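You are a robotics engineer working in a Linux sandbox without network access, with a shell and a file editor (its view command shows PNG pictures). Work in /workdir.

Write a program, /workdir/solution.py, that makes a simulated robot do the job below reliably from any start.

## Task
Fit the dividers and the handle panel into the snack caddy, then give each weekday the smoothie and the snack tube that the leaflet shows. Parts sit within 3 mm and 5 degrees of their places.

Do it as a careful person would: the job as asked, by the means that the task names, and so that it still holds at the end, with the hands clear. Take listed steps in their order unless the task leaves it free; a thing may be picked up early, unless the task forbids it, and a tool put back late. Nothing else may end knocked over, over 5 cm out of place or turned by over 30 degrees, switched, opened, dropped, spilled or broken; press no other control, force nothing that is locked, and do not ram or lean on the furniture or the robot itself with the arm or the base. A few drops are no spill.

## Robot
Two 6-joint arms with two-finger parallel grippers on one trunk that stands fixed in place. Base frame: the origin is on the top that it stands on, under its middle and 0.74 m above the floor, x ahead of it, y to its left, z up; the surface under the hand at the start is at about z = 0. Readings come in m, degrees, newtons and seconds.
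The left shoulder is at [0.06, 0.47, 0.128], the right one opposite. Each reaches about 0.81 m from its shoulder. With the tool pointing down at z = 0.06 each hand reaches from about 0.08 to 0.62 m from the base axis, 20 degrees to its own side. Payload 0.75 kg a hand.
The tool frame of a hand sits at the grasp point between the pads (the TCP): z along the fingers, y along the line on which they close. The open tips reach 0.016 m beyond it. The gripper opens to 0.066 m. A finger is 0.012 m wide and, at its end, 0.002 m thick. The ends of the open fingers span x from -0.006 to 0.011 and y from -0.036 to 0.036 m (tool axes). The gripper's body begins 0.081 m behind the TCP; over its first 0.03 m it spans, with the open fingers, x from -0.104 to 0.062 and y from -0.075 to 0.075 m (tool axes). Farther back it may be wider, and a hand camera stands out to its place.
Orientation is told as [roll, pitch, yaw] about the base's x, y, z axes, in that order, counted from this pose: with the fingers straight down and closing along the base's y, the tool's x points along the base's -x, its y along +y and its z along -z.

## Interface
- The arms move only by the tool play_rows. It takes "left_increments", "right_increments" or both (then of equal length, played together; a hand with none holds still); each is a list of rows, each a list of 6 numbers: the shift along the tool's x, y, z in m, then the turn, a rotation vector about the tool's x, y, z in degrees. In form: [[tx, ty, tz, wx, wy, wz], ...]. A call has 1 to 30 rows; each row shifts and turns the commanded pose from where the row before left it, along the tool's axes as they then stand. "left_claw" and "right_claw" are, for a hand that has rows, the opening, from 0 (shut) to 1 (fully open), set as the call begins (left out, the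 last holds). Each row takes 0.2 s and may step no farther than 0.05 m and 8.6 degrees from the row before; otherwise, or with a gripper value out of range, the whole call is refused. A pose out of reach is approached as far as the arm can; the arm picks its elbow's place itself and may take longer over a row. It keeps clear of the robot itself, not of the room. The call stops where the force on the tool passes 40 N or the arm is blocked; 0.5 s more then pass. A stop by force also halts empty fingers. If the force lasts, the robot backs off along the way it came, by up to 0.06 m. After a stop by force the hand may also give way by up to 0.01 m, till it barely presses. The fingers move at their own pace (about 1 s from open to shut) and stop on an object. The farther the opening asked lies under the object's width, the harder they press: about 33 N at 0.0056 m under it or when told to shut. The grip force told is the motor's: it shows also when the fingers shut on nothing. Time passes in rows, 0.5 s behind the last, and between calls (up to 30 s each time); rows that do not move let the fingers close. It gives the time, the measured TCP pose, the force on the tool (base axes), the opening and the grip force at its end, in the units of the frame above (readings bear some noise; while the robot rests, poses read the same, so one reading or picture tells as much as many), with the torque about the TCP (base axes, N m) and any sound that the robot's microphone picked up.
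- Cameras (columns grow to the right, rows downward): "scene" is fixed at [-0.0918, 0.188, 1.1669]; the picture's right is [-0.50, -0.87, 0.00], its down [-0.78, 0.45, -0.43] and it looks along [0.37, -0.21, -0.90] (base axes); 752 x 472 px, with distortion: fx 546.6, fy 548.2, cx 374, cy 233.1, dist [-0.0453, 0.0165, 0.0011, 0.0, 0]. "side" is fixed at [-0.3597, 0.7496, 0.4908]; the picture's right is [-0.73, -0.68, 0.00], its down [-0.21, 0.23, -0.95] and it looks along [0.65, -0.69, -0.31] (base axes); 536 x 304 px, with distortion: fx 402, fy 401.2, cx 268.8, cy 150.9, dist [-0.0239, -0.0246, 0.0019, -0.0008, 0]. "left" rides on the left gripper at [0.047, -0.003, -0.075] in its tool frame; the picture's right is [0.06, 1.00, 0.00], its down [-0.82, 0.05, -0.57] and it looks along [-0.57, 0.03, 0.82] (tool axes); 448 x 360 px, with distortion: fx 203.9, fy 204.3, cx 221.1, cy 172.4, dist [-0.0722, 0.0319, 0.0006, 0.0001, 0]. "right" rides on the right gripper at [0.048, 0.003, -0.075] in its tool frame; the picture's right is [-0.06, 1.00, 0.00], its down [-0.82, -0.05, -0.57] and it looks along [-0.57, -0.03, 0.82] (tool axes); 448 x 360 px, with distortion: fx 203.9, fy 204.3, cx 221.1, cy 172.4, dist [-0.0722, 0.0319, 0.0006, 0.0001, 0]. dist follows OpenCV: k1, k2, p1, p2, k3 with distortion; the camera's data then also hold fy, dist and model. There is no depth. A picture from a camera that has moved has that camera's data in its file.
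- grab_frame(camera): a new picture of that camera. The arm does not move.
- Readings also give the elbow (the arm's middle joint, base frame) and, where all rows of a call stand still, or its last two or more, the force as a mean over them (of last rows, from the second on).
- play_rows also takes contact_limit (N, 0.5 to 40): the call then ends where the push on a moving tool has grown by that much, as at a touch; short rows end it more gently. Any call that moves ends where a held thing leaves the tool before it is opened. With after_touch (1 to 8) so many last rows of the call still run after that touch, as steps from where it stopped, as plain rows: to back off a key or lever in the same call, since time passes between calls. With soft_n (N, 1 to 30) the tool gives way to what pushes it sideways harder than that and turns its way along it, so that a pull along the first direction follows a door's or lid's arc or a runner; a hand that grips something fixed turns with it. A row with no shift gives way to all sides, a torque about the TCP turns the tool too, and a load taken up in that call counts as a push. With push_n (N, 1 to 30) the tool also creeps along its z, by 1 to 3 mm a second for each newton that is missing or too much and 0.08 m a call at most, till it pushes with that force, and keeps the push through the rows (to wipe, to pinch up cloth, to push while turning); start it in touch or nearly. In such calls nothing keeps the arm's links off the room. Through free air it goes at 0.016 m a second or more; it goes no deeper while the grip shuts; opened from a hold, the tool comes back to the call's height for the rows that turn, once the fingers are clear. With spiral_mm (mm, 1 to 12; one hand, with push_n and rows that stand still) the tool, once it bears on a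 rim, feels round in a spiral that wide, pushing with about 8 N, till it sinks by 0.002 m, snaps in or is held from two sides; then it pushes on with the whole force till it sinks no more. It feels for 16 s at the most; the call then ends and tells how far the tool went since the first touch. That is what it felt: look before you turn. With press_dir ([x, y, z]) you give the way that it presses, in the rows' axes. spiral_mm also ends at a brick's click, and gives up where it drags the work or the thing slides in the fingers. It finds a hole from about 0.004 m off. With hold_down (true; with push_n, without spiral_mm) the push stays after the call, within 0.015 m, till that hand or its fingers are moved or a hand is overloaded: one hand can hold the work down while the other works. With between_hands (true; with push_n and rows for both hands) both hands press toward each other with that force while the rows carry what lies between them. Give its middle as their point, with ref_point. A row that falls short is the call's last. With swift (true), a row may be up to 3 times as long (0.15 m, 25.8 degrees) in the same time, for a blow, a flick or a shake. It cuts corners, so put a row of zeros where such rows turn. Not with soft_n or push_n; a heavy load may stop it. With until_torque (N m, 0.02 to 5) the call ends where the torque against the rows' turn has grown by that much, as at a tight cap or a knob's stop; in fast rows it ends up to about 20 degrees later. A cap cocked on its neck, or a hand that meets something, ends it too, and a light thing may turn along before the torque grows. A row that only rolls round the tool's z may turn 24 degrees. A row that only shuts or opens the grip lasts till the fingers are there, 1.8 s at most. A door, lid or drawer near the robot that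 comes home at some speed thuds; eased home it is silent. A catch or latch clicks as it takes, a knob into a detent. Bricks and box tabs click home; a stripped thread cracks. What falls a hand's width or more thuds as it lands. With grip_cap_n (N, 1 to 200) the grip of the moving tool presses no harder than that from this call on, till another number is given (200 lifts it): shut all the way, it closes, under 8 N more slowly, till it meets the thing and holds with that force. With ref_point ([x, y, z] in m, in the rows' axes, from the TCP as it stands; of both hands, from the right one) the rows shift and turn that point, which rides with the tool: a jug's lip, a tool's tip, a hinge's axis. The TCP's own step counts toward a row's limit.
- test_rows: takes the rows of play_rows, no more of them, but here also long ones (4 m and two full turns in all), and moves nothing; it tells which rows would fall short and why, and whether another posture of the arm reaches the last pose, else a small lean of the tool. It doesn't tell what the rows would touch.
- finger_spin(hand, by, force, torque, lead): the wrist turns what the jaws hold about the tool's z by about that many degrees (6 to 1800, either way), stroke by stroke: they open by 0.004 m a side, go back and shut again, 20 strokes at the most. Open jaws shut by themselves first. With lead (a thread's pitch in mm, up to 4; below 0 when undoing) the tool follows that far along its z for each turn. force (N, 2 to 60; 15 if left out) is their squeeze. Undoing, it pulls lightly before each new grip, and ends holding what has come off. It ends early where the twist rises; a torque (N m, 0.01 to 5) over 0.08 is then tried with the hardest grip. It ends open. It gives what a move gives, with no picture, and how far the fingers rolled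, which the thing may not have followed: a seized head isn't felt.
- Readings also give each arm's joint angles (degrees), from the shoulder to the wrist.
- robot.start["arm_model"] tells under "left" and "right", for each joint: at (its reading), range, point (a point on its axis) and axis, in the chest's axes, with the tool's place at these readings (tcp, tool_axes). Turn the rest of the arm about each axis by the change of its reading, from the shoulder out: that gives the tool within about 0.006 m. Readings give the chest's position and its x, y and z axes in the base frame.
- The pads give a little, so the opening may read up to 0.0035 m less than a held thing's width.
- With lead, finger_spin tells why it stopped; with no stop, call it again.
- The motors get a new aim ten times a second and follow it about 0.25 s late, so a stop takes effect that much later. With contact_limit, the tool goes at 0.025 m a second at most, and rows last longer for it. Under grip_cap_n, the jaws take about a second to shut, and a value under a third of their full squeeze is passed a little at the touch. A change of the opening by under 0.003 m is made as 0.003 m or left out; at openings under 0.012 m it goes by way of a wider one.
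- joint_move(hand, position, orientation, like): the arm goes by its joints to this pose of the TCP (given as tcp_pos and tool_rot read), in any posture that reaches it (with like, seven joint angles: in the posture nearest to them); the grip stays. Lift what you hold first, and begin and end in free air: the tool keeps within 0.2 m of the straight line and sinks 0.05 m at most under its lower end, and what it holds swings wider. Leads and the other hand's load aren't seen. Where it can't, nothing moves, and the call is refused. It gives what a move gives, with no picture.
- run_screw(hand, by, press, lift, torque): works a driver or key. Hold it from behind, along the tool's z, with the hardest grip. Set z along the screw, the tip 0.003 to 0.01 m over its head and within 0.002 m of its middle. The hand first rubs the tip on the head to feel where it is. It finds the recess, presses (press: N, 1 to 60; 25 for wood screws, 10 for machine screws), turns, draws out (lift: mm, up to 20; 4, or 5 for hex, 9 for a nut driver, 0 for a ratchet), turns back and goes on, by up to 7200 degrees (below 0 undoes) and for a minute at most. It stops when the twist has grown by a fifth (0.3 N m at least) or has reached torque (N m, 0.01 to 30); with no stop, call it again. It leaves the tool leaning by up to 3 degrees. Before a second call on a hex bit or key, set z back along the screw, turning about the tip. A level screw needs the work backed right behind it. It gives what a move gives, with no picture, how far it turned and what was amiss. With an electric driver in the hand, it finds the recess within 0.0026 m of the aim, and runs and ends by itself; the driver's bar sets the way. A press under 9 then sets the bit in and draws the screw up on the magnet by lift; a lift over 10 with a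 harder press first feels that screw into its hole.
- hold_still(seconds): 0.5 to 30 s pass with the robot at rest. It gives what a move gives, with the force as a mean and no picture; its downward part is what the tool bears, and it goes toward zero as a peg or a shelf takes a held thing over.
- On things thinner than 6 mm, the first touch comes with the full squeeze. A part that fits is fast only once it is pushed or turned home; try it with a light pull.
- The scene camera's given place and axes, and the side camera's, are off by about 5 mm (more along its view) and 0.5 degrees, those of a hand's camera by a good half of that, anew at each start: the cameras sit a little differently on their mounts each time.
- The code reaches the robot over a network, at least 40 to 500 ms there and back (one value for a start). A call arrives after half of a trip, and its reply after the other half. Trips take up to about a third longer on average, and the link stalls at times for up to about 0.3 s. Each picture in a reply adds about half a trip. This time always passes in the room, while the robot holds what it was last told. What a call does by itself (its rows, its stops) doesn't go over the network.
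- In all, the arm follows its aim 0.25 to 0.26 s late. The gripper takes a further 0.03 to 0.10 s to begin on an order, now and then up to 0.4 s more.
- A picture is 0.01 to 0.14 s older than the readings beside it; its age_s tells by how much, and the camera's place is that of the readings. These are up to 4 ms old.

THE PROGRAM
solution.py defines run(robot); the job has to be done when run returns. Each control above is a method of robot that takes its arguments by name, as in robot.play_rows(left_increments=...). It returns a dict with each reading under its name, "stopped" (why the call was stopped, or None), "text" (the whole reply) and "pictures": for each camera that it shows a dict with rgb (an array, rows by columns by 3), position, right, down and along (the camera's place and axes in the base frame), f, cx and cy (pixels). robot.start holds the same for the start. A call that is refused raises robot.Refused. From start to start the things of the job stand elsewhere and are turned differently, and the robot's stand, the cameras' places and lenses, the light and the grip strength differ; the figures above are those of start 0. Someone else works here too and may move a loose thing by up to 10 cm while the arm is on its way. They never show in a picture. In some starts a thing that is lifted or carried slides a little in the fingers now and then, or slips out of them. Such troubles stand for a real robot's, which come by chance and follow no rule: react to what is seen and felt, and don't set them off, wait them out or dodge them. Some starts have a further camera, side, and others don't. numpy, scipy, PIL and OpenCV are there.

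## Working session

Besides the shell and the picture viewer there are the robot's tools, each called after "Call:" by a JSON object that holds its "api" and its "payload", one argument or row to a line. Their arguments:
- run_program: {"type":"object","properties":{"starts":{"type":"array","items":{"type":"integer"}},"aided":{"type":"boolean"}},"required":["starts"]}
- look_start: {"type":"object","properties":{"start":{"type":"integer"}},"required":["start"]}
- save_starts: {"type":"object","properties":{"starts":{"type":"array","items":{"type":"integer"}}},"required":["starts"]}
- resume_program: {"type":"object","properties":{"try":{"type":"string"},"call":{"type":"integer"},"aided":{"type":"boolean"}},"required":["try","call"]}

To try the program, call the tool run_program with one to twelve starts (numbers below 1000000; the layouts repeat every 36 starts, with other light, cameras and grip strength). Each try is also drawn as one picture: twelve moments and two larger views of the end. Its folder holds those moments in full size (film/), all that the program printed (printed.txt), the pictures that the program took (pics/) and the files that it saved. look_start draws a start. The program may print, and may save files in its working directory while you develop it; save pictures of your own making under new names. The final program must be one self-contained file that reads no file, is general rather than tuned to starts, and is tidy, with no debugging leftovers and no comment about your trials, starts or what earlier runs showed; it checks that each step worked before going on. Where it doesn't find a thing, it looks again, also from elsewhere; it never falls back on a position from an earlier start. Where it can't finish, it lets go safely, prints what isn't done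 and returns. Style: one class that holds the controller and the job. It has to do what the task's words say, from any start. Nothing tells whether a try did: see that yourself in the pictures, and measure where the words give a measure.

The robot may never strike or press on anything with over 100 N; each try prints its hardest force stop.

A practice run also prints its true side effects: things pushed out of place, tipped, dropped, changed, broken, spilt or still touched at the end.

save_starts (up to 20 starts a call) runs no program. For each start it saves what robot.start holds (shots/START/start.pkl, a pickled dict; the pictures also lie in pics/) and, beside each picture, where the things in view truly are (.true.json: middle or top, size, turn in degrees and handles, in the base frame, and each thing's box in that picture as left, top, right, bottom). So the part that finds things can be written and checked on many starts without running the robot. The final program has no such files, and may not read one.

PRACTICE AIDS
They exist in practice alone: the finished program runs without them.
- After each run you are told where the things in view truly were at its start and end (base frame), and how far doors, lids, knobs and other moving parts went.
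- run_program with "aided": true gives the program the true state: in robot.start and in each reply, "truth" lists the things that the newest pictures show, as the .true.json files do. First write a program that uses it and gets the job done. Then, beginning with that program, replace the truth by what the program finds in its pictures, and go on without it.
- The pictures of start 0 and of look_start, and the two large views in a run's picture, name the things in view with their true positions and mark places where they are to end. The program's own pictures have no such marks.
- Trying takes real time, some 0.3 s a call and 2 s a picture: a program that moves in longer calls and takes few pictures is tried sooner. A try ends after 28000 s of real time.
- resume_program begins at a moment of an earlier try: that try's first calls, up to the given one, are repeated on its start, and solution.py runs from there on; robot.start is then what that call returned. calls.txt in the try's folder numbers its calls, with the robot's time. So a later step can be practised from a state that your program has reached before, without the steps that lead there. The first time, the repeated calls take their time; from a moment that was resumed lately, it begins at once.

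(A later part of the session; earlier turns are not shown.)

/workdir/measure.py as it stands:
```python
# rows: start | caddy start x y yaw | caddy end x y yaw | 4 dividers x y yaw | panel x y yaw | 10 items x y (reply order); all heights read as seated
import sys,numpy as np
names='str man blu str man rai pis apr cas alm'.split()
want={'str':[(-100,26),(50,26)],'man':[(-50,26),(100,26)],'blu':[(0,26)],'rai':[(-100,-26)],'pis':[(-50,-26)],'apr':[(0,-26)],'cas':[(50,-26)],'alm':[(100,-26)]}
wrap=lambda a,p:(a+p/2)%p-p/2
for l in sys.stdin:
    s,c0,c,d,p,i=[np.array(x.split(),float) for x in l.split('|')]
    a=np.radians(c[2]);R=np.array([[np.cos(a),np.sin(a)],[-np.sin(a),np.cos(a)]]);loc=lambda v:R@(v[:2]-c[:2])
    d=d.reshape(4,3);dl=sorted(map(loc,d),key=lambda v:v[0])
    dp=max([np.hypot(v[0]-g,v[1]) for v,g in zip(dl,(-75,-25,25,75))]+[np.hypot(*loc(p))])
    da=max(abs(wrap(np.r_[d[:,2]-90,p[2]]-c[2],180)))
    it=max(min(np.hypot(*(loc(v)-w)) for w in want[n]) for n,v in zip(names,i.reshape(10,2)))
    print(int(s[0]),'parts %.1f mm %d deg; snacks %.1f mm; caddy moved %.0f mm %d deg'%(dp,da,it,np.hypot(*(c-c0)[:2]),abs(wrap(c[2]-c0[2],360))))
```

Call:
{"api": "run_program", "payload": {
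  "starts": [583811,157641,134510,753764,397808,627786,511450,808659,164717,456628,29202,964810],
  "aided": false
}}

```text
start 583811: the program ran to its end; ended at 863 s after 495 calls; force stops 0; side effects: none; picture: runs/037_start583811/film.png
truly, at the start (base frame, m): snack caddy middle [0.276, -0.044, 0.028], turned -25.0 degrees; divider middle [0.293, 0.342, 0.034], turned 0.0 degrees; divider middle [0.293, 0.282, 0.034], turned 0.0 degrees; divider middle [0.293, 0.222, 0.034], turned 0.0 degrees; divider middle [0.293, 0.162, 0.034], turned 0.0 degrees; handle panel middle [0.408, 0.252, 0.072], turned -90.0 degrees; strawberry smoothie middle [0.417, -0.318, 0.059], turned -108.0 degrees; mango smoothie middle [0.353, -0.231, 0.059], turned -51.0 degrees; blueberry smoothie middle [0.42, -0.252, 0.059], turned -90.0 degrees; strawberry smoothie middle [0.335, -0.548, 0.019], turned 175.0 degrees; mango smoothie middle [0.249, -0.429, 0.059], turned 94.0 degrees; raisin tube middle [0.25, -0.308, 0.05], turned -49.0 degrees; pistachio tube middle [0.403, -0.386, 0.05], turned -37.0 degrees; apricot tube middle [0.176, -0.31, 0.041], turned -157.0 degrees; cashew tube middle [0.342, -0.314, 0.05], turned -103.0 degrees; almond tube middle [0.259, -0.233, 0.05], turned -159.0 degrees
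truly, at the end (base frame, m): snack caddy middle [0.278, -0.043, 0.028], turned -24.0 degrees; divider middle [0.255, -0.034, 0.031], turned -114.0 degrees; divider middle [0.209, -0.014, 0.031], turned -114.0 degrees; divider middle [0.301, -0.054, 0.031], turned -114.0 degrees; divider middle [0.347, -0.074, 0.031], turned -114.0 degrees; handle panel middle [0.278, -0.044, 0.069], turned 156.0 degrees; strawberry smoothie middle [0.333, -0.04, 0.056], turned -87.0 degrees; mango smoothie middle [0.243, 0.0, 0.056], turned -15.0 degrees; blueberry smoothie middle [0.288, -0.02, 0.056], turned -54.0 degrees; strawberry smoothie middle [0.196, 0.02, 0.056], turned 2.0 degrees; mango smoothie middle [0.38, -0.061, 0.056], turned 130.0 degrees; raisin tube middle [0.175, -0.027, 0.047], turned 48.0 degrees; pistachio tube middle [0.222, -0.047, 0.047], turned 16.0 degrees; apricot tube middle [0.268, -0.067, 0.047], turned 75.0 degrees; cashew tube middle [0.313, -0.088, 0.047], turned -66.0 degrees; almond tube middle [0.358, -0.108, 0.047], turned -93.0 degrees

start 157641: the program ran to its end; ended at 1042 s after 539 calls; force stops 0; side effects: none; picture: runs/037_start157641/film.png
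truly, at the start (base frame, m): snack caddy middle [0.281, -0.052, 0.028], turned -105.0 degrees; divider middle [0.293, 0.342, 0.034], turned 0.0 degrees; divider middle [0.293, 0.282, 0.034], turned 0.0 degrees; divider middle [0.293, 0.222, 0.034], turned 0.0 degrees; divider middle [0.293, 0.162, 0.034], turned 0.0 degrees; handle panel middle [0.408, 0.252, 0.072], turned -90.0 degrees; strawberry smoothie middle [0.343, -0.415, 0.059], turned -12.0 degrees; mango smoothie middle [0.319, -0.248, 0.059], turned -7.0 degrees; blueberry smoothie middle [0.44, -0.174, 0.05], turned -167.0 degrees; strawberry smoothie middle [0.325, -0.562, 0.019], turned 175.0 degrees; mango smoothie middle [0.41, -0.435, 0.059], turned -92.0 degrees; raisin tube middle [0.288, -0.355, 0.05], turned 89.0 degrees; pistachio tube middle [0.438, -0.254, 0.05], turned -119.0 degrees; apricot tube middle [0.136, -0.29, 0.041], turned 62.0 degrees; cashew tube middle [0.229, -0.42, 0.05], turned -60.0 degrees; almond tube middle [0.258, -0.249, 0.05], turned -108.0 degrees
truly, at the end (base frame, m): snack caddy middle [0.28, -0.051, 0.028], turned -114.0 degrees; divider middle [0.25, -0.119, 0.031], turned -24.0 degrees; divider middle [0.27, -0.075, 0.031], turned -24.0 degrees; divider middle [0.29, -0.029, 0.031], turned -24.0 degrees; divider middle [0.31, 0.017, 0.031], turned -24.0 degrees; handle panel middle [0.28, -0.052, 0.069], turned 66.0 degrees; strawberry smoothie middle [0.343, 0.028, 0.056], turned 37.0 degrees; mango smoothie middle [0.324, -0.017, 0.056], turned -77.0 degrees; blueberry smoothie middle [0.304, -0.061, 0.056], turned 123.0 degrees; strawberry smoothie middle [0.283, -0.108, 0.056], turned 139.0 degrees; mango smoothie middle [0.262, -0.152, 0.056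], turned -42.0 degrees; raisin tube middle [0.296, 0.052, 0.047], turned -100.0 degrees; pistachio tube middle [0.277, 0.004, 0.047], turned -40.0 degrees; apricot tube middle [0.257, -0.04, 0.047], turned 112.0 degrees; cashew tube middle [0.237, -0.087, 0.047], turned -99.0 degrees; almond tube middle [0.216, -0.133, 0.047], turned 122.0 degrees

start 134510: the program ran to its end; ended at 1329 s after 632 calls; force stops 0; side effects: none; picture: runs/037_start134510/film.png
truly, at the start (base frame, m): snack caddy middle [0.264, -0.044, 0.028], turned -36.0 degrees; divider middle [0.293, 0.342, 0.034], turned 0.0 degrees; divider middle [0.293, 0.282, 0.034], turned 0.0 degrees; divider middle [0.293, 0.222, 0.034], turned 0.0 degrees; divider middle [0.293, 0.162, 0.034], turned 0.0 degrees; handle panel middle [0.408, 0.252, 0.072], turned -90.0 degrees; strawberry smoothie middle [0.408, -0.315, 0.059], turned -105.0 degrees; mango smoothie middle [0.339, -0.238, 0.059], turned 93.0 degrees; blueberry smoothie middle [0.437, -0.232, 0.059], turned 59.0 degrees; strawberry smoothie middle [0.429, -0.549, 0.019], turned 2.0 degrees; mango smoothie middle [0.408, -0.381, 0.059], turned -69.0 degrees; raisin tube middle [0.233, -0.361, 0.05], turned 24.0 degrees; pistachio tube middle [0.291, -0.422, 0.05], turned 164.0 degrees; apricot tube middle [0.094, -0.297, 0.041], turned -177.0 degrees; cashew tube middle [0.32, -0.348, 0.05], turned -58.0 degrees; almond tube middle [0.271, -0.241, 0.05], turned -73.0 degrees
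truly, at the end (base frame, m): snack caddy middle [0.267, -0.048, 0.028], turned -26.0 degrees; divider middle [0.29, -0.059, 0.031], turned -116.0 degrees; divider middle [0.245, -0.037, 0.031], turned -116.0 degrees; divider middle [0.335, -0.081, 0.031], turned -116.0 degrees; divider middle [0.201, -0.015, 0.031], turned -116.0 degrees; handle panel middle [0.268, -0.048, 0.069], turned 153.0 degrees; strawberry smoothie middle [0.324, -0.046, 0.056], turned -71.0 degrees; mango smoothie middle [0.233, -0.002, 0.056], turned 133.0 degrees; blueberry smoothie middle [0.28, -0.025, 0.056], turned 92.0 degrees; strawberry smoothie middle [0.189, 0.019, 0.056], turned 59.0 degrees; mango smoothie middle [0.369, -0.07, 0.056], turned -18.0 degrees; raisin tube middle [0.166, -0.026, 0.047], turned 26.0 degrees; pistachio tube middle [0.211, -0.048, 0.047], turned -143.0 degrees; apricot tube middle [0.257, -0.07, 0.047], turned -41.0 degrees; cashew tube middle [0.302, -0.094, 0.047], turned -10.0 degrees; almond tube middle [0.345, -0.115, 0.047], turned -9.0 degrees
Looking again, as the right arm reports: stopped in row 5 (right hand): the held thing left the tool.
Looking again, as the right arm reports: stopped in row 1 (right hand): the held thing left the tool.
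Looking again, as the right arm reports: stopped in row 10 (right hand): the held thing left the tool.
Looking again, as the right arm does not get to its goal.
Looking again, as the right arm does not get to its goal.
Looking again, as the right arm reports: stopped in row 5 (right hand): the held thing left the tool.

start 753764: the program ran to its end; ended at 944 s after 520 calls; force stops 0; side effects: none; picture: runs/037_start753764/film.png
truly, at the start (base frame, m): snack caddy middle [0.267, -0.049, 0.028], turned 79.0 degrees; divider middle [0.237, 0.34, 0.034], turned 14.0 degrees; divider middle [0.252, 0.282, 0.034], turned 14.0 degrees; divider middle [0.267, 0.223, 0.034], turned 14.0 degrees; divider middle [0.282, 0.165, 0.034], turned 14.0 degrees; handle panel middle [0.371, 0.281, 0.072], turned -76.0 degrees; strawberry smoothie middle [0.423, -0.092, 0.05], turned -130.0 degrees; mango smoothie middle [0.399, -0.247, 0.059], turned 7.0 degrees; blueberry smoothie middle [0.389, -0.312, 0.059], turned -80.0 degrees; strawberry smoothie middle [0.235, -0.546, 0.02], turned -3.0 degrees; mango smoothie middle [0.513, -0.378, 0.02], turned 89.0 degrees; raisin tube middle [0.173, -0.277, 0.041], turned 22.0 degrees; pistachio tube middle [0.323, -0.428, 0.05], turned -24.0 degrees; apricot tube middle [0.097, -0.334, 0.041], turned 98.0 degrees; cashew tube middle [0.333, -0.315, 0.05], turned -100.0 degrees; almond tube middle [0.234, -0.224, 0.05], turned 79.0 degrees
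truly, at the end (base frame, m): snack caddy middle [0.266, -0.05, 0.028], turned 70.0 degrees; divider middle [0.241, -0.121, 0.031], turned -20.0 degrees; divider middle [0.258, -0.074, 0.031], turned -20.0 degrees; divider middle [0.274, -0.027, 0.031], turned -20.0 degrees; divider middle [0.291, 0.02, 0.031], turned -20.0 degrees; handle panel middle [0.267, -0.05, 0.069], turned 70.0 degrees; strawberry smoothie middle [0.258, 0.005, 0.056], turned -29.0 degrees; mango smoothie middle [0.225, -0.089, 0.056], turned -28.0 degrees; blueberry smoothie middle [0.241, -0.042, 0.056], turned 51.0 degrees; strawberry smoothie middle [0.208, -0.136, 0.056], turned -31.0 degrees; mango smoothie middle [0.276, 0.052, 0.056], turned -151.0 degrees; raisin tube middle [0.257, -0.154, 0.047], turned 15.0 degrees; pistachio tube middle [0.274, -0.106, 0.047], turned 88.0 degrees; apricot tube middle [0.29, -0.059, 0.047], turned 34.0 degrees; cashew tube middle [0.308, -0.013, 0.047], turned -122.0 degrees; almond tube middle [0.323, 0.034, 0.047], turned 178.0 degrees
Looking again, as the left arm does not get to its goal.

start 397808: the program ran to its end; ended at 1123 s after 590 calls; force stops 0; side effects: none; picture: runs/037_start397808/film.png
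truly, at the start (base frame, m): snack caddy middle [0.308, -0.01, 0.028], turned 10.0 degrees; divider middle [0.293, 0.342, 0.034], turned 0.0 degrees; divider middle [0.293, 0.282, 0.034], turned 0.0 degrees; divider middle [0.293, 0.222, 0.034], turned 0.0 degrees; divider middle [0.293, 0.162, 0.034], turned 0.0 degrees; handle panel middle [0.408, 0.252, 0.072], turned -90.0 degrees; strawberry smoothie middle [0.426, -0.171, 0.05], turned 136.0 degrees; mango smoothie middle [0.333, -0.389, 0.059], turned -118.0 degrees; blueberry smoothie middle [0.408, -0.249, 0.059], turned -87.0 degrees; strawberry smoothie middle [0.345, -0.55, 0.02], turned -179.0 degrees; mango smoothie middle [0.408, -0.381, 0.059], turned -69.0 degrees; raisin tube middle [0.267, -0.395, 0.05], turned -165.0 degrees; pistachio tube middle [0.4, -0.3, 0.05], turned -90.0 degrees; apricot tube middle [0.065, -0.291, 0.041], turned 35.0 degrees; cashew tube middle [0.334, -0.197, 0.041], turned 51.0 degrees; almond tube middle [0.258, -0.229, 0.05], turned 158.0 degrees
truly, at the end (base frame, m): snack caddy middle [0.31, -0.01, 0.028], turned 10.0 degrees; divider middle [0.237, -0.023, 0.031], turned -80.0 degrees; divider middle [0.286, -0.014, 0.031], turned -81.0 degrees; divider middle [0.336, -0.006, 0.031], turned -80.0 degrees; divider middle [0.384, 0.003, 0.031], turned -80.0 degrees; handle panel middle [0.311, -0.009, 0.069], turned -171.0 degrees; strawberry smoothie middle [0.356, 0.024, 0.056], turned 161.0 degrees; mango smoothie middle [0.405, 0.034, 0.056], turned -46.0 degrees; blueberry smoothie middle [0.306, 0.014, 0.056], turned -47.0 degrees; strawberry smoothie middle [0.208, -0.001, 0.056], turned -121.0 degrees; mango smoothie middle [0.256, 0.009, 0.056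], turned 36.0 degrees; raisin tube middle [0.215, -0.053, 0.047], turned -140.0 degrees; pistachio tube middle [0.264, -0.043, 0.047], turned -65.0 degrees; apricot tube middle [0.316, -0.035, 0.047], turned -163.0 degrees; cashew tube middle [0.365, -0.027, 0.047], turned 138.0 degrees; almond tube middle [0.412, -0.018, 0.047], turned 169.0 degrees

start 627786: the program ran to its end; ended at 901 s after 502 calls; force stops 0; side effects: none; picture: runs/037_start627786/film.png
truly, at the start (base frame, m): snack caddy middle [0.234, 0.017, 0.028], turned 169.0 degrees; divider middle [0.293, 0.342, 0.034], turned 0.0 degrees; divider middle [0.293, 0.282, 0.034], turned 0.0 degrees; divider middle [0.293, 0.222, 0.034], turned 0.0 degrees; divider middle [0.293, 0.162, 0.034], turned 0.0 degrees; handle panel middle [0.408, 0.252, 0.072], turned -90.0 degrees; strawberry smoothie middle [0.426, -0.176, 0.05], turned 131.0 degrees; mango smoothie middle [0.229, -0.168, 0.05], turned 20.0 degrees; blueberry smoothie middle [0.345, -0.336, 0.059], turned 93.0 degrees; strawberry smoothie middle [0.343, -0.55, 0.02], turned 0.0 degrees; mango smoothie middle [0.408, -0.381, 0.059], turned -69.0 degrees; raisin tube middle [0.258, -0.315, 0.05], turned -76.0 degrees; pistachio tube middle [0.254, -0.435, 0.05], turned 95.0 degrees; apricot tube middle [0.178, -0.286, 0.018], turned 74.0 degrees; cashew tube middle [0.325, -0.397, 0.05], turned -27.0 degrees; almond tube middle [0.258, -0.249, 0.05], turned -108.0 degrees
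truly, at the end (base frame, m): snack caddy middle [0.235, 0.019, 0.028], turned 170.0 degrees; divider middle [0.162, 0.032, 0.031], turned -100.0 degrees; divider middle [0.211, 0.023, 0.031], turned -100.0 degrees; divider middle [0.26, 0.015, 0.031], turned -100.0 degrees; divider middle [0.309, 0.006, 0.031], turned -100.0 degrees; handle panel middle [0.236, 0.018, 0.069], turned -10.0 degrees; strawberry smoothie middle [0.18, 0.002, 0.056], turned 150.0 degrees; mango smoothie middle [0.279, -0.016, 0.056], turned 54.0 degrees; blueberry smoothie middle [0.231, -0.006, 0.056], turned 143.0 degrees; strawberry smoothie middle [0.33, -0.025, 0.056], turned -52.0 degrees; mango smoothie middle [0.132, 0.011, 0.056], turned 42.0 degrees; raisin tube middle [0.338, 0.027, 0.047], turned 79.0 degrees; pistachio tube middle [0.289, 0.035, 0.047], turned 130.0 degrees; apricot tube middle [0.24, 0.044, 0.047], turned 140.0 degrees; cashew tube middle [0.191, 0.052, 0.047], turned 67.0 degrees; almond tube middle [0.142, 0.062, 0.047], turned -28.0 degrees

start 511450: the program ran to its end; ended at 913 s after 531 calls; force stops 0; side effects: none; picture: runs/037_start511450/film.png
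truly, at the start (base frame, m): snack caddy middle [0.333, -0.042, 0.028], turned -99.0 degrees; divider middle [0.293, 0.342, 0.034], turned 0.0 degrees; divider middle [0.293, 0.282, 0.034], turned 0.0 degrees; divider middle [0.293, 0.222, 0.034], turned 0.0 degrees; divider middle [0.293, 0.162, 0.034], turned 0.0 degrees; handle panel middle [0.408, 0.252, 0.072], turned -90.0 degrees; strawberry smoothie middle [0.442, -0.365, 0.059], turned 177.0 degrees; mango smoothie middle [0.312, -0.239, 0.059], turned -52.0 degrees; blueberry smoothie middle [0.404, -0.223, 0.059], turned 16.0 degrees; strawberry smoothie middle [0.411, -0.547, 0.02], turned -1.0 degrees; mango smoothie middle [0.366, -0.373, 0.059], turned -9.0 degrees; raisin tube middle [0.154, -0.272, 0.041], turned -78.0 degrees; pistachio tube middle [0.297, -0.408, 0.05], turned 154.0 degrees; apricot tube middle [0.09, -0.319, 0.041], turned -149.0 degrees; cashew tube middle [0.316, -0.305, 0.05], turned 178.0 degrees; almond tube middle [0.236, -0.226, 0.05], turned -103.0 degrees
truly, at the end (base frame, m): snack caddy middle [0.329, -0.046, 0.028], turned -101.0 degrees; divider middle [0.315, -0.12, 0.031], turned -11.0 degrees; divider middle [0.324, -0.071, 0.031], turned -11.0 degrees; divider middle [0.334, -0.022, 0.031], turned -11.0 degrees; divider middle [0.344, 0.027, 0.031], turned -11.0 degrees; handle panel middle [0.329, -0.047, 0.069], turned 79.0 degrees; strawberry smoothie middle [0.344, -0.101, 0.056], turned 136.0 degrees; mango smoothie middle [0.365, -0.003, 0.056], turned -79.0 degrees; blueberry smoothie middle [0.354, -0.051, 0.056], turned -24.0 degrees; strawberry smoothie middle [0.374, 0.047, 0.056], turned -141.0 degrees; mango smoothie middle [0.335, -0.149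, 0.056], turned 26.0 degrees; raisin tube middle [0.323, 0.057, 0.047], turned 75.0 degrees; pistachio tube middle [0.313, 0.007, 0.047], turned 82.0 degrees; apricot tube middle [0.304, -0.042, 0.047], turned -85.0 degrees; cashew tube middle [0.294, -0.09, 0.047], turned -177.0 degrees; almond tube middle [0.285, -0.139, 0.047], turned -129.0 degrees

start 808659: the program ran to its end; ended at 1017 s after 591 calls; force stops 0; side effects: none; picture: runs/037_start808659/film.png
truly, at the start (base frame, m): snack caddy middle [0.288, -0.076, 0.028], turned 179.0 degrees; divider middle [0.293, 0.342, 0.034], turned 0.0 degrees; divider middle [0.293, 0.282, 0.034], turned 0.0 degrees; divider middle [0.293, 0.222, 0.034], turned 0.0 degrees; divider middle [0.293, 0.162, 0.034], turned 0.0 degrees; handle panel middle [0.408, 0.252, 0.072], turned -90.0 degrees; strawberry smoothie middle [0.408, -0.315, 0.059], turned -105.0 degrees; mango smoothie middle [0.439, -0.175, 0.05], turned 81.0 degrees; blueberry smoothie middle [0.408, -0.249, 0.059], turned -87.0 degrees; strawberry smoothie middle [0.364, -0.558, 0.019], turned -4.0 degrees; mango smoothie middle [0.515, -0.422, 0.019], turned 89.0 degrees; raisin tube middle [0.269, -0.372, 0.05], turned -47.0 degrees; pistachio tube middle [0.267, -0.436, 0.05], turned 101.0 degrees; apricot tube middle [0.132, -0.303, 0.041], turned 105.0 degrees; cashew tube middle [0.267, -0.22, 0.05], turned -130.0 degrees; almond tube middle [0.33, -0.401, 0.05], turned -76.0 degrees
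truly, at the end (base frame, m): snack caddy middle [0.285, -0.043, 0.028], turned 170.0 degrees; divider middle [0.211, -0.03, 0.031], turned -100.0 degrees; divider middle [0.26, -0.039, 0.031], turned -100.0 degrees; divider middle [0.31, -0.048, 0.031], turned -100.0 degrees; divider middle [0.359, -0.057, 0.031], turned -100.0 degrees; handle panel middle [0.285, -0.043, 0.069], turned 170.0 degrees; strawberry smoothie middle [0.231, -0.06, 0.056], turned -70.0 degrees; mango smoothie middle [0.182, -0.051, 0.056], turned 115.0 degrees; blueberry smoothie middle [0.281, -0.068, 0.056], turned -37.0 degrees; strawberry smoothie middle [0.379, -0.087, 0.056], turned -74.0 degrees; mango smoothie middle [0.33, -0.078, 0.056], turned 37.0 degrees; raisin tube middle [0.388, -0.035, 0.047], turned -133.0 degrees; pistachio tube middle [0.339, -0.026, 0.047], turned 91.0 degrees; apricot tube middle [0.29, -0.018, 0.047], turned 142.0 degrees; cashew tube middle [0.24, -0.009, 0.047], turned -94.0 degrees; almond tube middle [0.191, 0.0, 0.047], turned 34.0 degrees
Looking again, as the right arm does not get to its goal.

start 164717: the program ran to its end; ended at 988 s after 497 calls; force stops 0; side effects: none; picture: runs/037_start164717/film.png
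truly, at the start (base frame, m): snack caddy middle [0.22, -0.003, 0.028], turned 168.0 degrees; divider middle [0.293, 0.342, 0.034], turned 0.0 degrees; divider middle [0.293, 0.282, 0.034], turned 0.0 degrees; divider middle [0.293, 0.222, 0.034], turned 0.0 degrees; divider middle [0.293, 0.162, 0.034], turned 0.0 degrees; handle panel middle [0.408, 0.252, 0.072], turned -90.0 degrees; strawberry smoothie middle [0.408, -0.315, 0.059], turned -105.0 degrees; mango smoothie middle [0.333, -0.249, 0.059], turned -96.0 degrees; blueberry smoothie middle [0.408, -0.249, 0.059], turned -87.0 degrees; strawberry smoothie middle [0.261, -0.467, 0.059], turned 20.0 degrees; mango smoothie middle [0.42, -0.433, 0.059], turned 109.0 degrees; raisin tube middle [0.106, -0.266, 0.041], turned 62.0 degrees; pistachio tube middle [0.333, -0.381, 0.05], turned -84.0 degrees; apricot tube middle [0.224, -0.34, 0.05], turned -118.0 degrees; cashew tube middle [0.239, -0.234, 0.05], turned -20.0 degrees; almond tube middle [0.406, -0.17, 0.041], turned -142.0 degrees
truly, at the end (base frame, m): snack caddy middle [0.221, -0.003, 0.028], turned 167.0 degrees; divider middle [0.148, 0.013, 0.031], turned -103.0 degrees; divider middle [0.197, 0.002, 0.031], turned -103.0 degrees; divider middle [0.246, -0.009, 0.031], turned -102.0 degrees; divider middle [0.294, -0.02, 0.031], turned -103.0 degrees; handle panel middle [0.221, -0.003, 0.069], turned 167.0 degrees; strawberry smoothie middle [0.167, -0.018, 0.056], turned -72.0 degrees; mango smoothie middle [0.117, -0.007, 0.056], turned -108.0 degrees; blueberry smoothie middle [0.216, -0.028, 0.056], turned -39.0 degrees; strawberry smoothie middle [0.314, -0.05, 0.056], turned 97.0 degrees; mango smoothie middle [0.264,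 -0.04, 0.056], turned -158.0 degrees; raisin tube middle [0.325, 0.0, 0.047], turned 21.0 degrees; pistachio tube middle [0.275, 0.012, 0.047], turned -51.0 degrees; apricot tube middle [0.226, 0.022, 0.047], turned -71.0 degrees; cashew tube middle [0.178, 0.033, 0.047], turned 27.0 degrees; almond tube middle [0.13, 0.044, 0.047], turned -65.0 degrees

start 456628: the program ran to its end; ended at 959 s after 508 calls; force stops 0; side effects: none; picture: runs/037_start456628/film.png
truly, at the start (base frame, m): snack caddy middle [0.241, -0.002, 0.028], turned -24.0 degrees; divider middle [0.293, 0.342, 0.034], turned 0.0 degrees; divider middle [0.293, 0.282, 0.034], turned 0.0 degrees; divider middle [0.293, 0.222, 0.034], turned 0.0 degrees; divider middle [0.293, 0.162, 0.034], turned 0.0 degrees; handle panel middle [0.408, 0.252, 0.072], turned -90.0 degrees; strawberry smoothie middle [0.411, -0.178, 0.05], turned 121.0 degrees; mango smoothie middle [0.346, -0.241, 0.059], turned 109.0 degrees; blueberry smoothie middle [0.408, -0.249, 0.059], turned -87.0 degrees; strawberry smoothie middle [0.321, -0.56, 0.019], turned 176.0 degrees; mango smoothie middle [0.436, -0.342, 0.059], turned 41.0 degrees; raisin tube middle [0.124, -0.27, 0.041], turned 83.0 degrees; pistachio tube middle [0.333, -0.381, 0.05], turned -84.0 degrees; apricot tube middle [0.258, -0.334, 0.05], turned -78.0 degrees; cashew tube middle [0.419, -0.417, 0.05], turned -48.0 degrees; almond tube middle [0.258, -0.249, 0.05], turned -108.0 degrees
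truly, at the end (base frame, m): snack caddy middle [0.244, -0.006, 0.028], turned -24.0 degrees; divider middle [0.266, -0.015, 0.031], turned -114.0 degrees; divider middle [0.312, -0.036, 0.031], turned -114.0 degrees; divider middle [0.221, 0.004, 0.031], turned -114.0 degrees; divider middle [0.175, 0.025, 0.031], turned 66.0 degrees; handle panel middle [0.244, -0.005, 0.069], turned 156.0 degrees; strawberry smoothie middle [0.3, -0.001, 0.056], turned 128.0 degrees; mango smoothie middle [0.208, 0.039, 0.056], turned 140.0 degrees; blueberry smoothie middle [0.253, 0.018, 0.056], turned -52.0 degrees; strawberry smoothie middle [0.163, 0.058, 0.056], turned 2.0 degrees; mango smoothie middle [0.346, -0.021, 0.056], turned 77.0 degrees; raisin tube middle [0.142, 0.013, 0.047], turned 149.0 degrees; pistachio tube middle [0.188, -0.007, 0.047], turned -78.0 degrees; apricot tube middle [0.234, -0.029, 0.047], turned -177.0 degrees; cashew tube middle [0.28, -0.05, 0.047], turned 48.0 degrees; almond tube middle [0.324, -0.069, 0.047], turned 93.0 degrees

start 29202: the program ran to its end; ended at 804 s after 499 calls; force stops 0; side effects: none; picture: runs/037_start29202/film.png
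truly, at the start (base frame, m): snack caddy middle [0.251, -0.002, 0.028], turned -178.0 degrees; divider middle [0.293, 0.342, 0.034], turned 0.0 degrees; divider middle [0.293, 0.282, 0.034], turned 0.0 degrees; divider middle [0.293, 0.222, 0.034], turned 0.0 degrees; divider middle [0.293, 0.162, 0.034], turned 0.0 degrees; handle panel middle [0.408, 0.252, 0.072], turned -90.0 degrees; strawberry smoothie middle [0.261, -0.438, 0.059], turned 163.0 degrees; mango smoothie middle [0.308, -0.227, 0.059], turned 110.0 degrees; blueberry smoothie middle [0.418, -0.169, 0.05], turned 133.0 degrees; strawberry smoothie middle [0.331, -0.553, 0.019], turned -3.0 degrees; mango smoothie middle [0.408, -0.381, 0.059], turned -69.0 degrees; raisin tube middle [0.235, -0.371, 0.05], turned -166.0 degrees; pistachio tube middle [0.347, -0.423, 0.05], turned -175.0 degrees; apricot tube middle [0.173, -0.294, 0.041], turned 154.0 degrees; cashew tube middle [0.333, -0.315, 0.05], turned -100.0 degrees; almond tube middle [0.413, -0.261, 0.05], turned -76.0 degrees
truly, at the end (base frame, m): snack caddy middle [0.249, 0.001, 0.028], turned -178.0 degrees; divider middle [0.174, -0.003, 0.031], turned -88.0 degrees; divider middle [0.224, -0.001, 0.031], turned -88.0 degrees; divider middle [0.274, 0.001, 0.031], turned -88.0 degrees; divider middle [0.324, 0.004, 0.031], turned -88.0 degrees; handle panel middle [0.25, 0.001, 0.069], turned -177.0 degrees; strawberry smoothie middle [0.351, -0.022, 0.056], turned -180.0 degrees; mango smoothie middle [0.3, -0.023, 0.056], turned 172.0 degrees; blueberry smoothie middle [0.25, -0.025, 0.056], turned -179.0 degrees; strawberry smoothie middle [0.2, -0.029, 0.056], turned -144.0 degrees; mango smoothie middle [0.149, -0.029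, 0.056], turned -5.0 degrees; raisin tube middle [0.348, 0.031, 0.047], turned -148.0 degrees; pistachio tube middle [0.297, 0.027, 0.047], turned -127.0 degrees; apricot tube middle [0.247, 0.026, 0.047], turned 174.0 degrees; cashew tube middle [0.197, 0.026, 0.047], turned 157.0 degrees; almond tube middle [0.148, 0.023, 0.047], turned 32.0 degrees

start 964810: the program ran to its end; ended at 1380 s after 674 calls; force stops 0; side effects: none; picture: runs/037_start964810/film.png
truly, at the start (base frame, m): snack caddy middle [0.274, -0.041, 0.028], turned 6.0 degrees; divider middle [0.293, 0.342, 0.034], turned 0.0 degrees; divider middle [0.293, 0.282, 0.034], turned 0.0 degrees; divider middle [0.293, 0.222, 0.034], turned 0.0 degrees; divider middle [0.293, 0.162, 0.034], turned 0.0 degrees; handle panel middle [0.408, 0.252, 0.072], turned -90.0 degrees; strawberry smoothie middle [0.272, -0.414, 0.059], turned 129.0 degrees; mango smoothie middle [0.324, -0.23, 0.059], turned -162.0 degrees; blueberry smoothie middle [0.37, -0.14, 0.02], turned -178.0 degrees; strawberry smoothie middle [0.427, -0.563, 0.019], turned 3.0 degrees; mango smoothie middle [0.514, -0.312, 0.019], turned 89.0 degrees; raisin tube middle [0.102, -0.314, 0.041], turned 6.0 degrees; pistachio tube middle [0.333, -0.381, 0.05], turned -84.0 degrees; apricot tube middle [0.174, -0.265, 0.041], turned 147.0 degrees; cashew tube middle [0.227, -0.17, 0.041], turned 118.0 degrees; almond tube middle [0.258, -0.249, 0.05], turned -108.0 degrees
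truly, at the end (base frame, m): snack caddy middle [0.273, -0.042, 0.028], turned 6.0 degrees; divider middle [0.198, -0.049, 0.031], turned -84.0 degrees; divider middle [0.248, -0.044, 0.031], turned -84.0 degrees; divider middle [0.298, -0.039, 0.031], turned -84.0 degrees; divider middle [0.347, -0.034, 0.031], turned -84.0 degrees; handle panel middle [0.272, -0.042, 0.069], turned -174.0 degrees; strawberry smoothie middle [0.319, -0.01, 0.056], turned -159.0 degrees; mango smoothie middle [0.37, -0.006, 0.056], turned -156.0 degrees; blueberry smoothie middle [0.269, -0.016, 0.056], turned -95.0 degrees; strawberry smoothie middle [0.17, -0.026, 0.056], turned -43.0 degrees; mango smoothie middle [0.22, -0.021, 0.056], turned -102.0 degrees; raisin tube middle [0.176, -0.078, 0.047], turned 117.0 degrees; pistachio tube middle [0.226, -0.072, 0.047], turned -33.0 degrees; apricot tube middle [0.275, -0.067, 0.047], turned -41.0 degrees; cashew tube middle [0.325, -0.062, 0.047], turned -174.0 degrees; almond tube middle [0.375, -0.057, 0.047], turned -132.0 degrees
Looking again, as the right arm reports: stopped in row 5 (right hand): the held thing left the tool.
Looking again, as the left arm reports: stopped in row 5 (left hand): the held thing left the tool.
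Looking again, as the left arm does not get to its goal.
Looking again, as the strawberry smoothie is not where it was.
```

```bash
cd /workdir && python3 measure.py <<'E' | tee runs/037_measured.txt
583811|276 -44 -25|278 -43 -24|255 -34 -114 209 -14 -114 301 -54 -114 347 -74 -114|278 -44 156|333 -40 243 0 288 -20 196 20 380 -61 175 -27 222 -47 268 -67 313 -88 358 -108
157641|281 -52 -105|280 -51 -114|250 -119 -24 270 -75 -24 290 -29 -24 310 17 -24|280 -52 66|343 28 324 -17 304 -61 283 -108 262 -152 296 52 277 4 257 -40 237 -87 216 -133
134510|264 -44 -36|267 -48 -26|290 -59 -116 245 -37 -116 335 -81 -116 201 -15 -116|268 -48 153|324 -46 233 -2 280 -25 189 19 369 -70 166 -26 211 -48 257 -70 302 -94 345 -115
753764|267 -49 79|266 -50 70|241 -121 -20 258 -74 -20 274 -27 -20 291 20 -20|267 -50 70|258 5 225 -89 241 -42 208 -136 276 52 257 -154 274 -106 290 -59 308 -13 323 34
397808|308 -10 10|310 -10 10|237 -23 -80 286 -14 -81 336 -6 -80 384 3 -80|311 -9 -171|356 24 405 34 306 14 208 -1 256 9 215 -53 264 -43 316 -35 365 -27 412 -18
627786|234 17 169|235 19 170|162 32 -100 211 23 -100 260 15 -100 309 6 -100|236 18 -10|180 2 279 -16 231 -6 330 -25 132 11 338 27 289 35 240 44 191 52 142 62
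511450|333 -42 -99|329 -46 -101|315 -120 -11 324 -71 -11 334 -22 -11 344 27 -11|329 -47 79|344 -101 365 -3 354 -51 374 47 335 -149 323 57 313 7 304 -42 294 -90 285 -139
808659|288 -76 179|285 -43 170|211 -30 -100 260 -39 -100 310 -48 -100 359 -57 -100|285 -43 170|231 -60 182 -51 281 -68 379 -87 330 -78 388 -35 339 -26 290 -18 240 -9 191 0
164717|220 -3 168|221 -3 167|148 13 -103 197 2 -103 246 -9 -102 294 -20 -103|221 -3 167|167 -18 117 -7 216 -28 314 -50 264 -40 325 0 275 12 226 22 178 33 130 44
456628|241 -2 -24|244 -6 -24|266 -15 -114 312 -36 -114 221 4 -114 175 25 66|244 -5 156|300 -1 208 39 253 18 163 58 346 -21 142 13 188 -7 234 -29 280 -50 324 -69
29202|251 -2 -178|249 1 -178|174 -3 -88 224 -1 -88 274 1 -88 324 4 -88|250 1 -177|351 -22 300 -23 250 -25 200 -29 149 -29 348 31 297 27 247 26 197 26 148 23
964810|274 -41 6|273 -42 6|198 -49 -84 248 -44 -84 298 -39 -84 347 -34 -84|272 -42 -174|319 -10 370 -6 269 -16 170 -26 220 -21 176 -78 226 -72 275 -67 325 -62 375 -57
E
```

```text
583811 parts 1.6 mm 0 deg; snacks 1.9 mm; caddy moved 2 mm 1 deg
157641 parts 1.2 mm 0 deg; snacks 2.3 mm; caddy moved 1 mm 9 deg
134510 parts 1.4 mm 1 deg; snacks 2.0 mm; caddy moved 5 mm 10 deg
753764 parts 1.0 mm 0 deg; snacks 2.0 mm; caddy moved 1 mm 9 deg
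397808 parts 1.4 mm 1 deg; snacks 2.1 mm; caddy moved 2 mm 0 deg
627786 parts 1.4 mm 0 deg; snacks 1.5 mm; caddy moved 2 mm 1 deg
511450 parts 1.0 mm 0 deg; snacks 1.5 mm; caddy moved 6 mm 2 deg
808659 parts 1.0 mm 0 deg; snacks 1.0 mm; caddy moved 33 mm 9 deg
164717 parts 0.9 mm 1 deg; snacks 1.6 mm; caddy moved 1 mm 1 deg
456628 parts 1.4 mm 0 deg; snacks 2.4 mm; caddy moved 5 mm 0 deg
29202 parts 1.4 mm 1 deg; snacks 2.3 mm; caddy moved 4 mm 0 deg
964810 parts 1.0 mm 0 deg; snacks 1.4 mm; caddy moved 1 mm 0 deg
```

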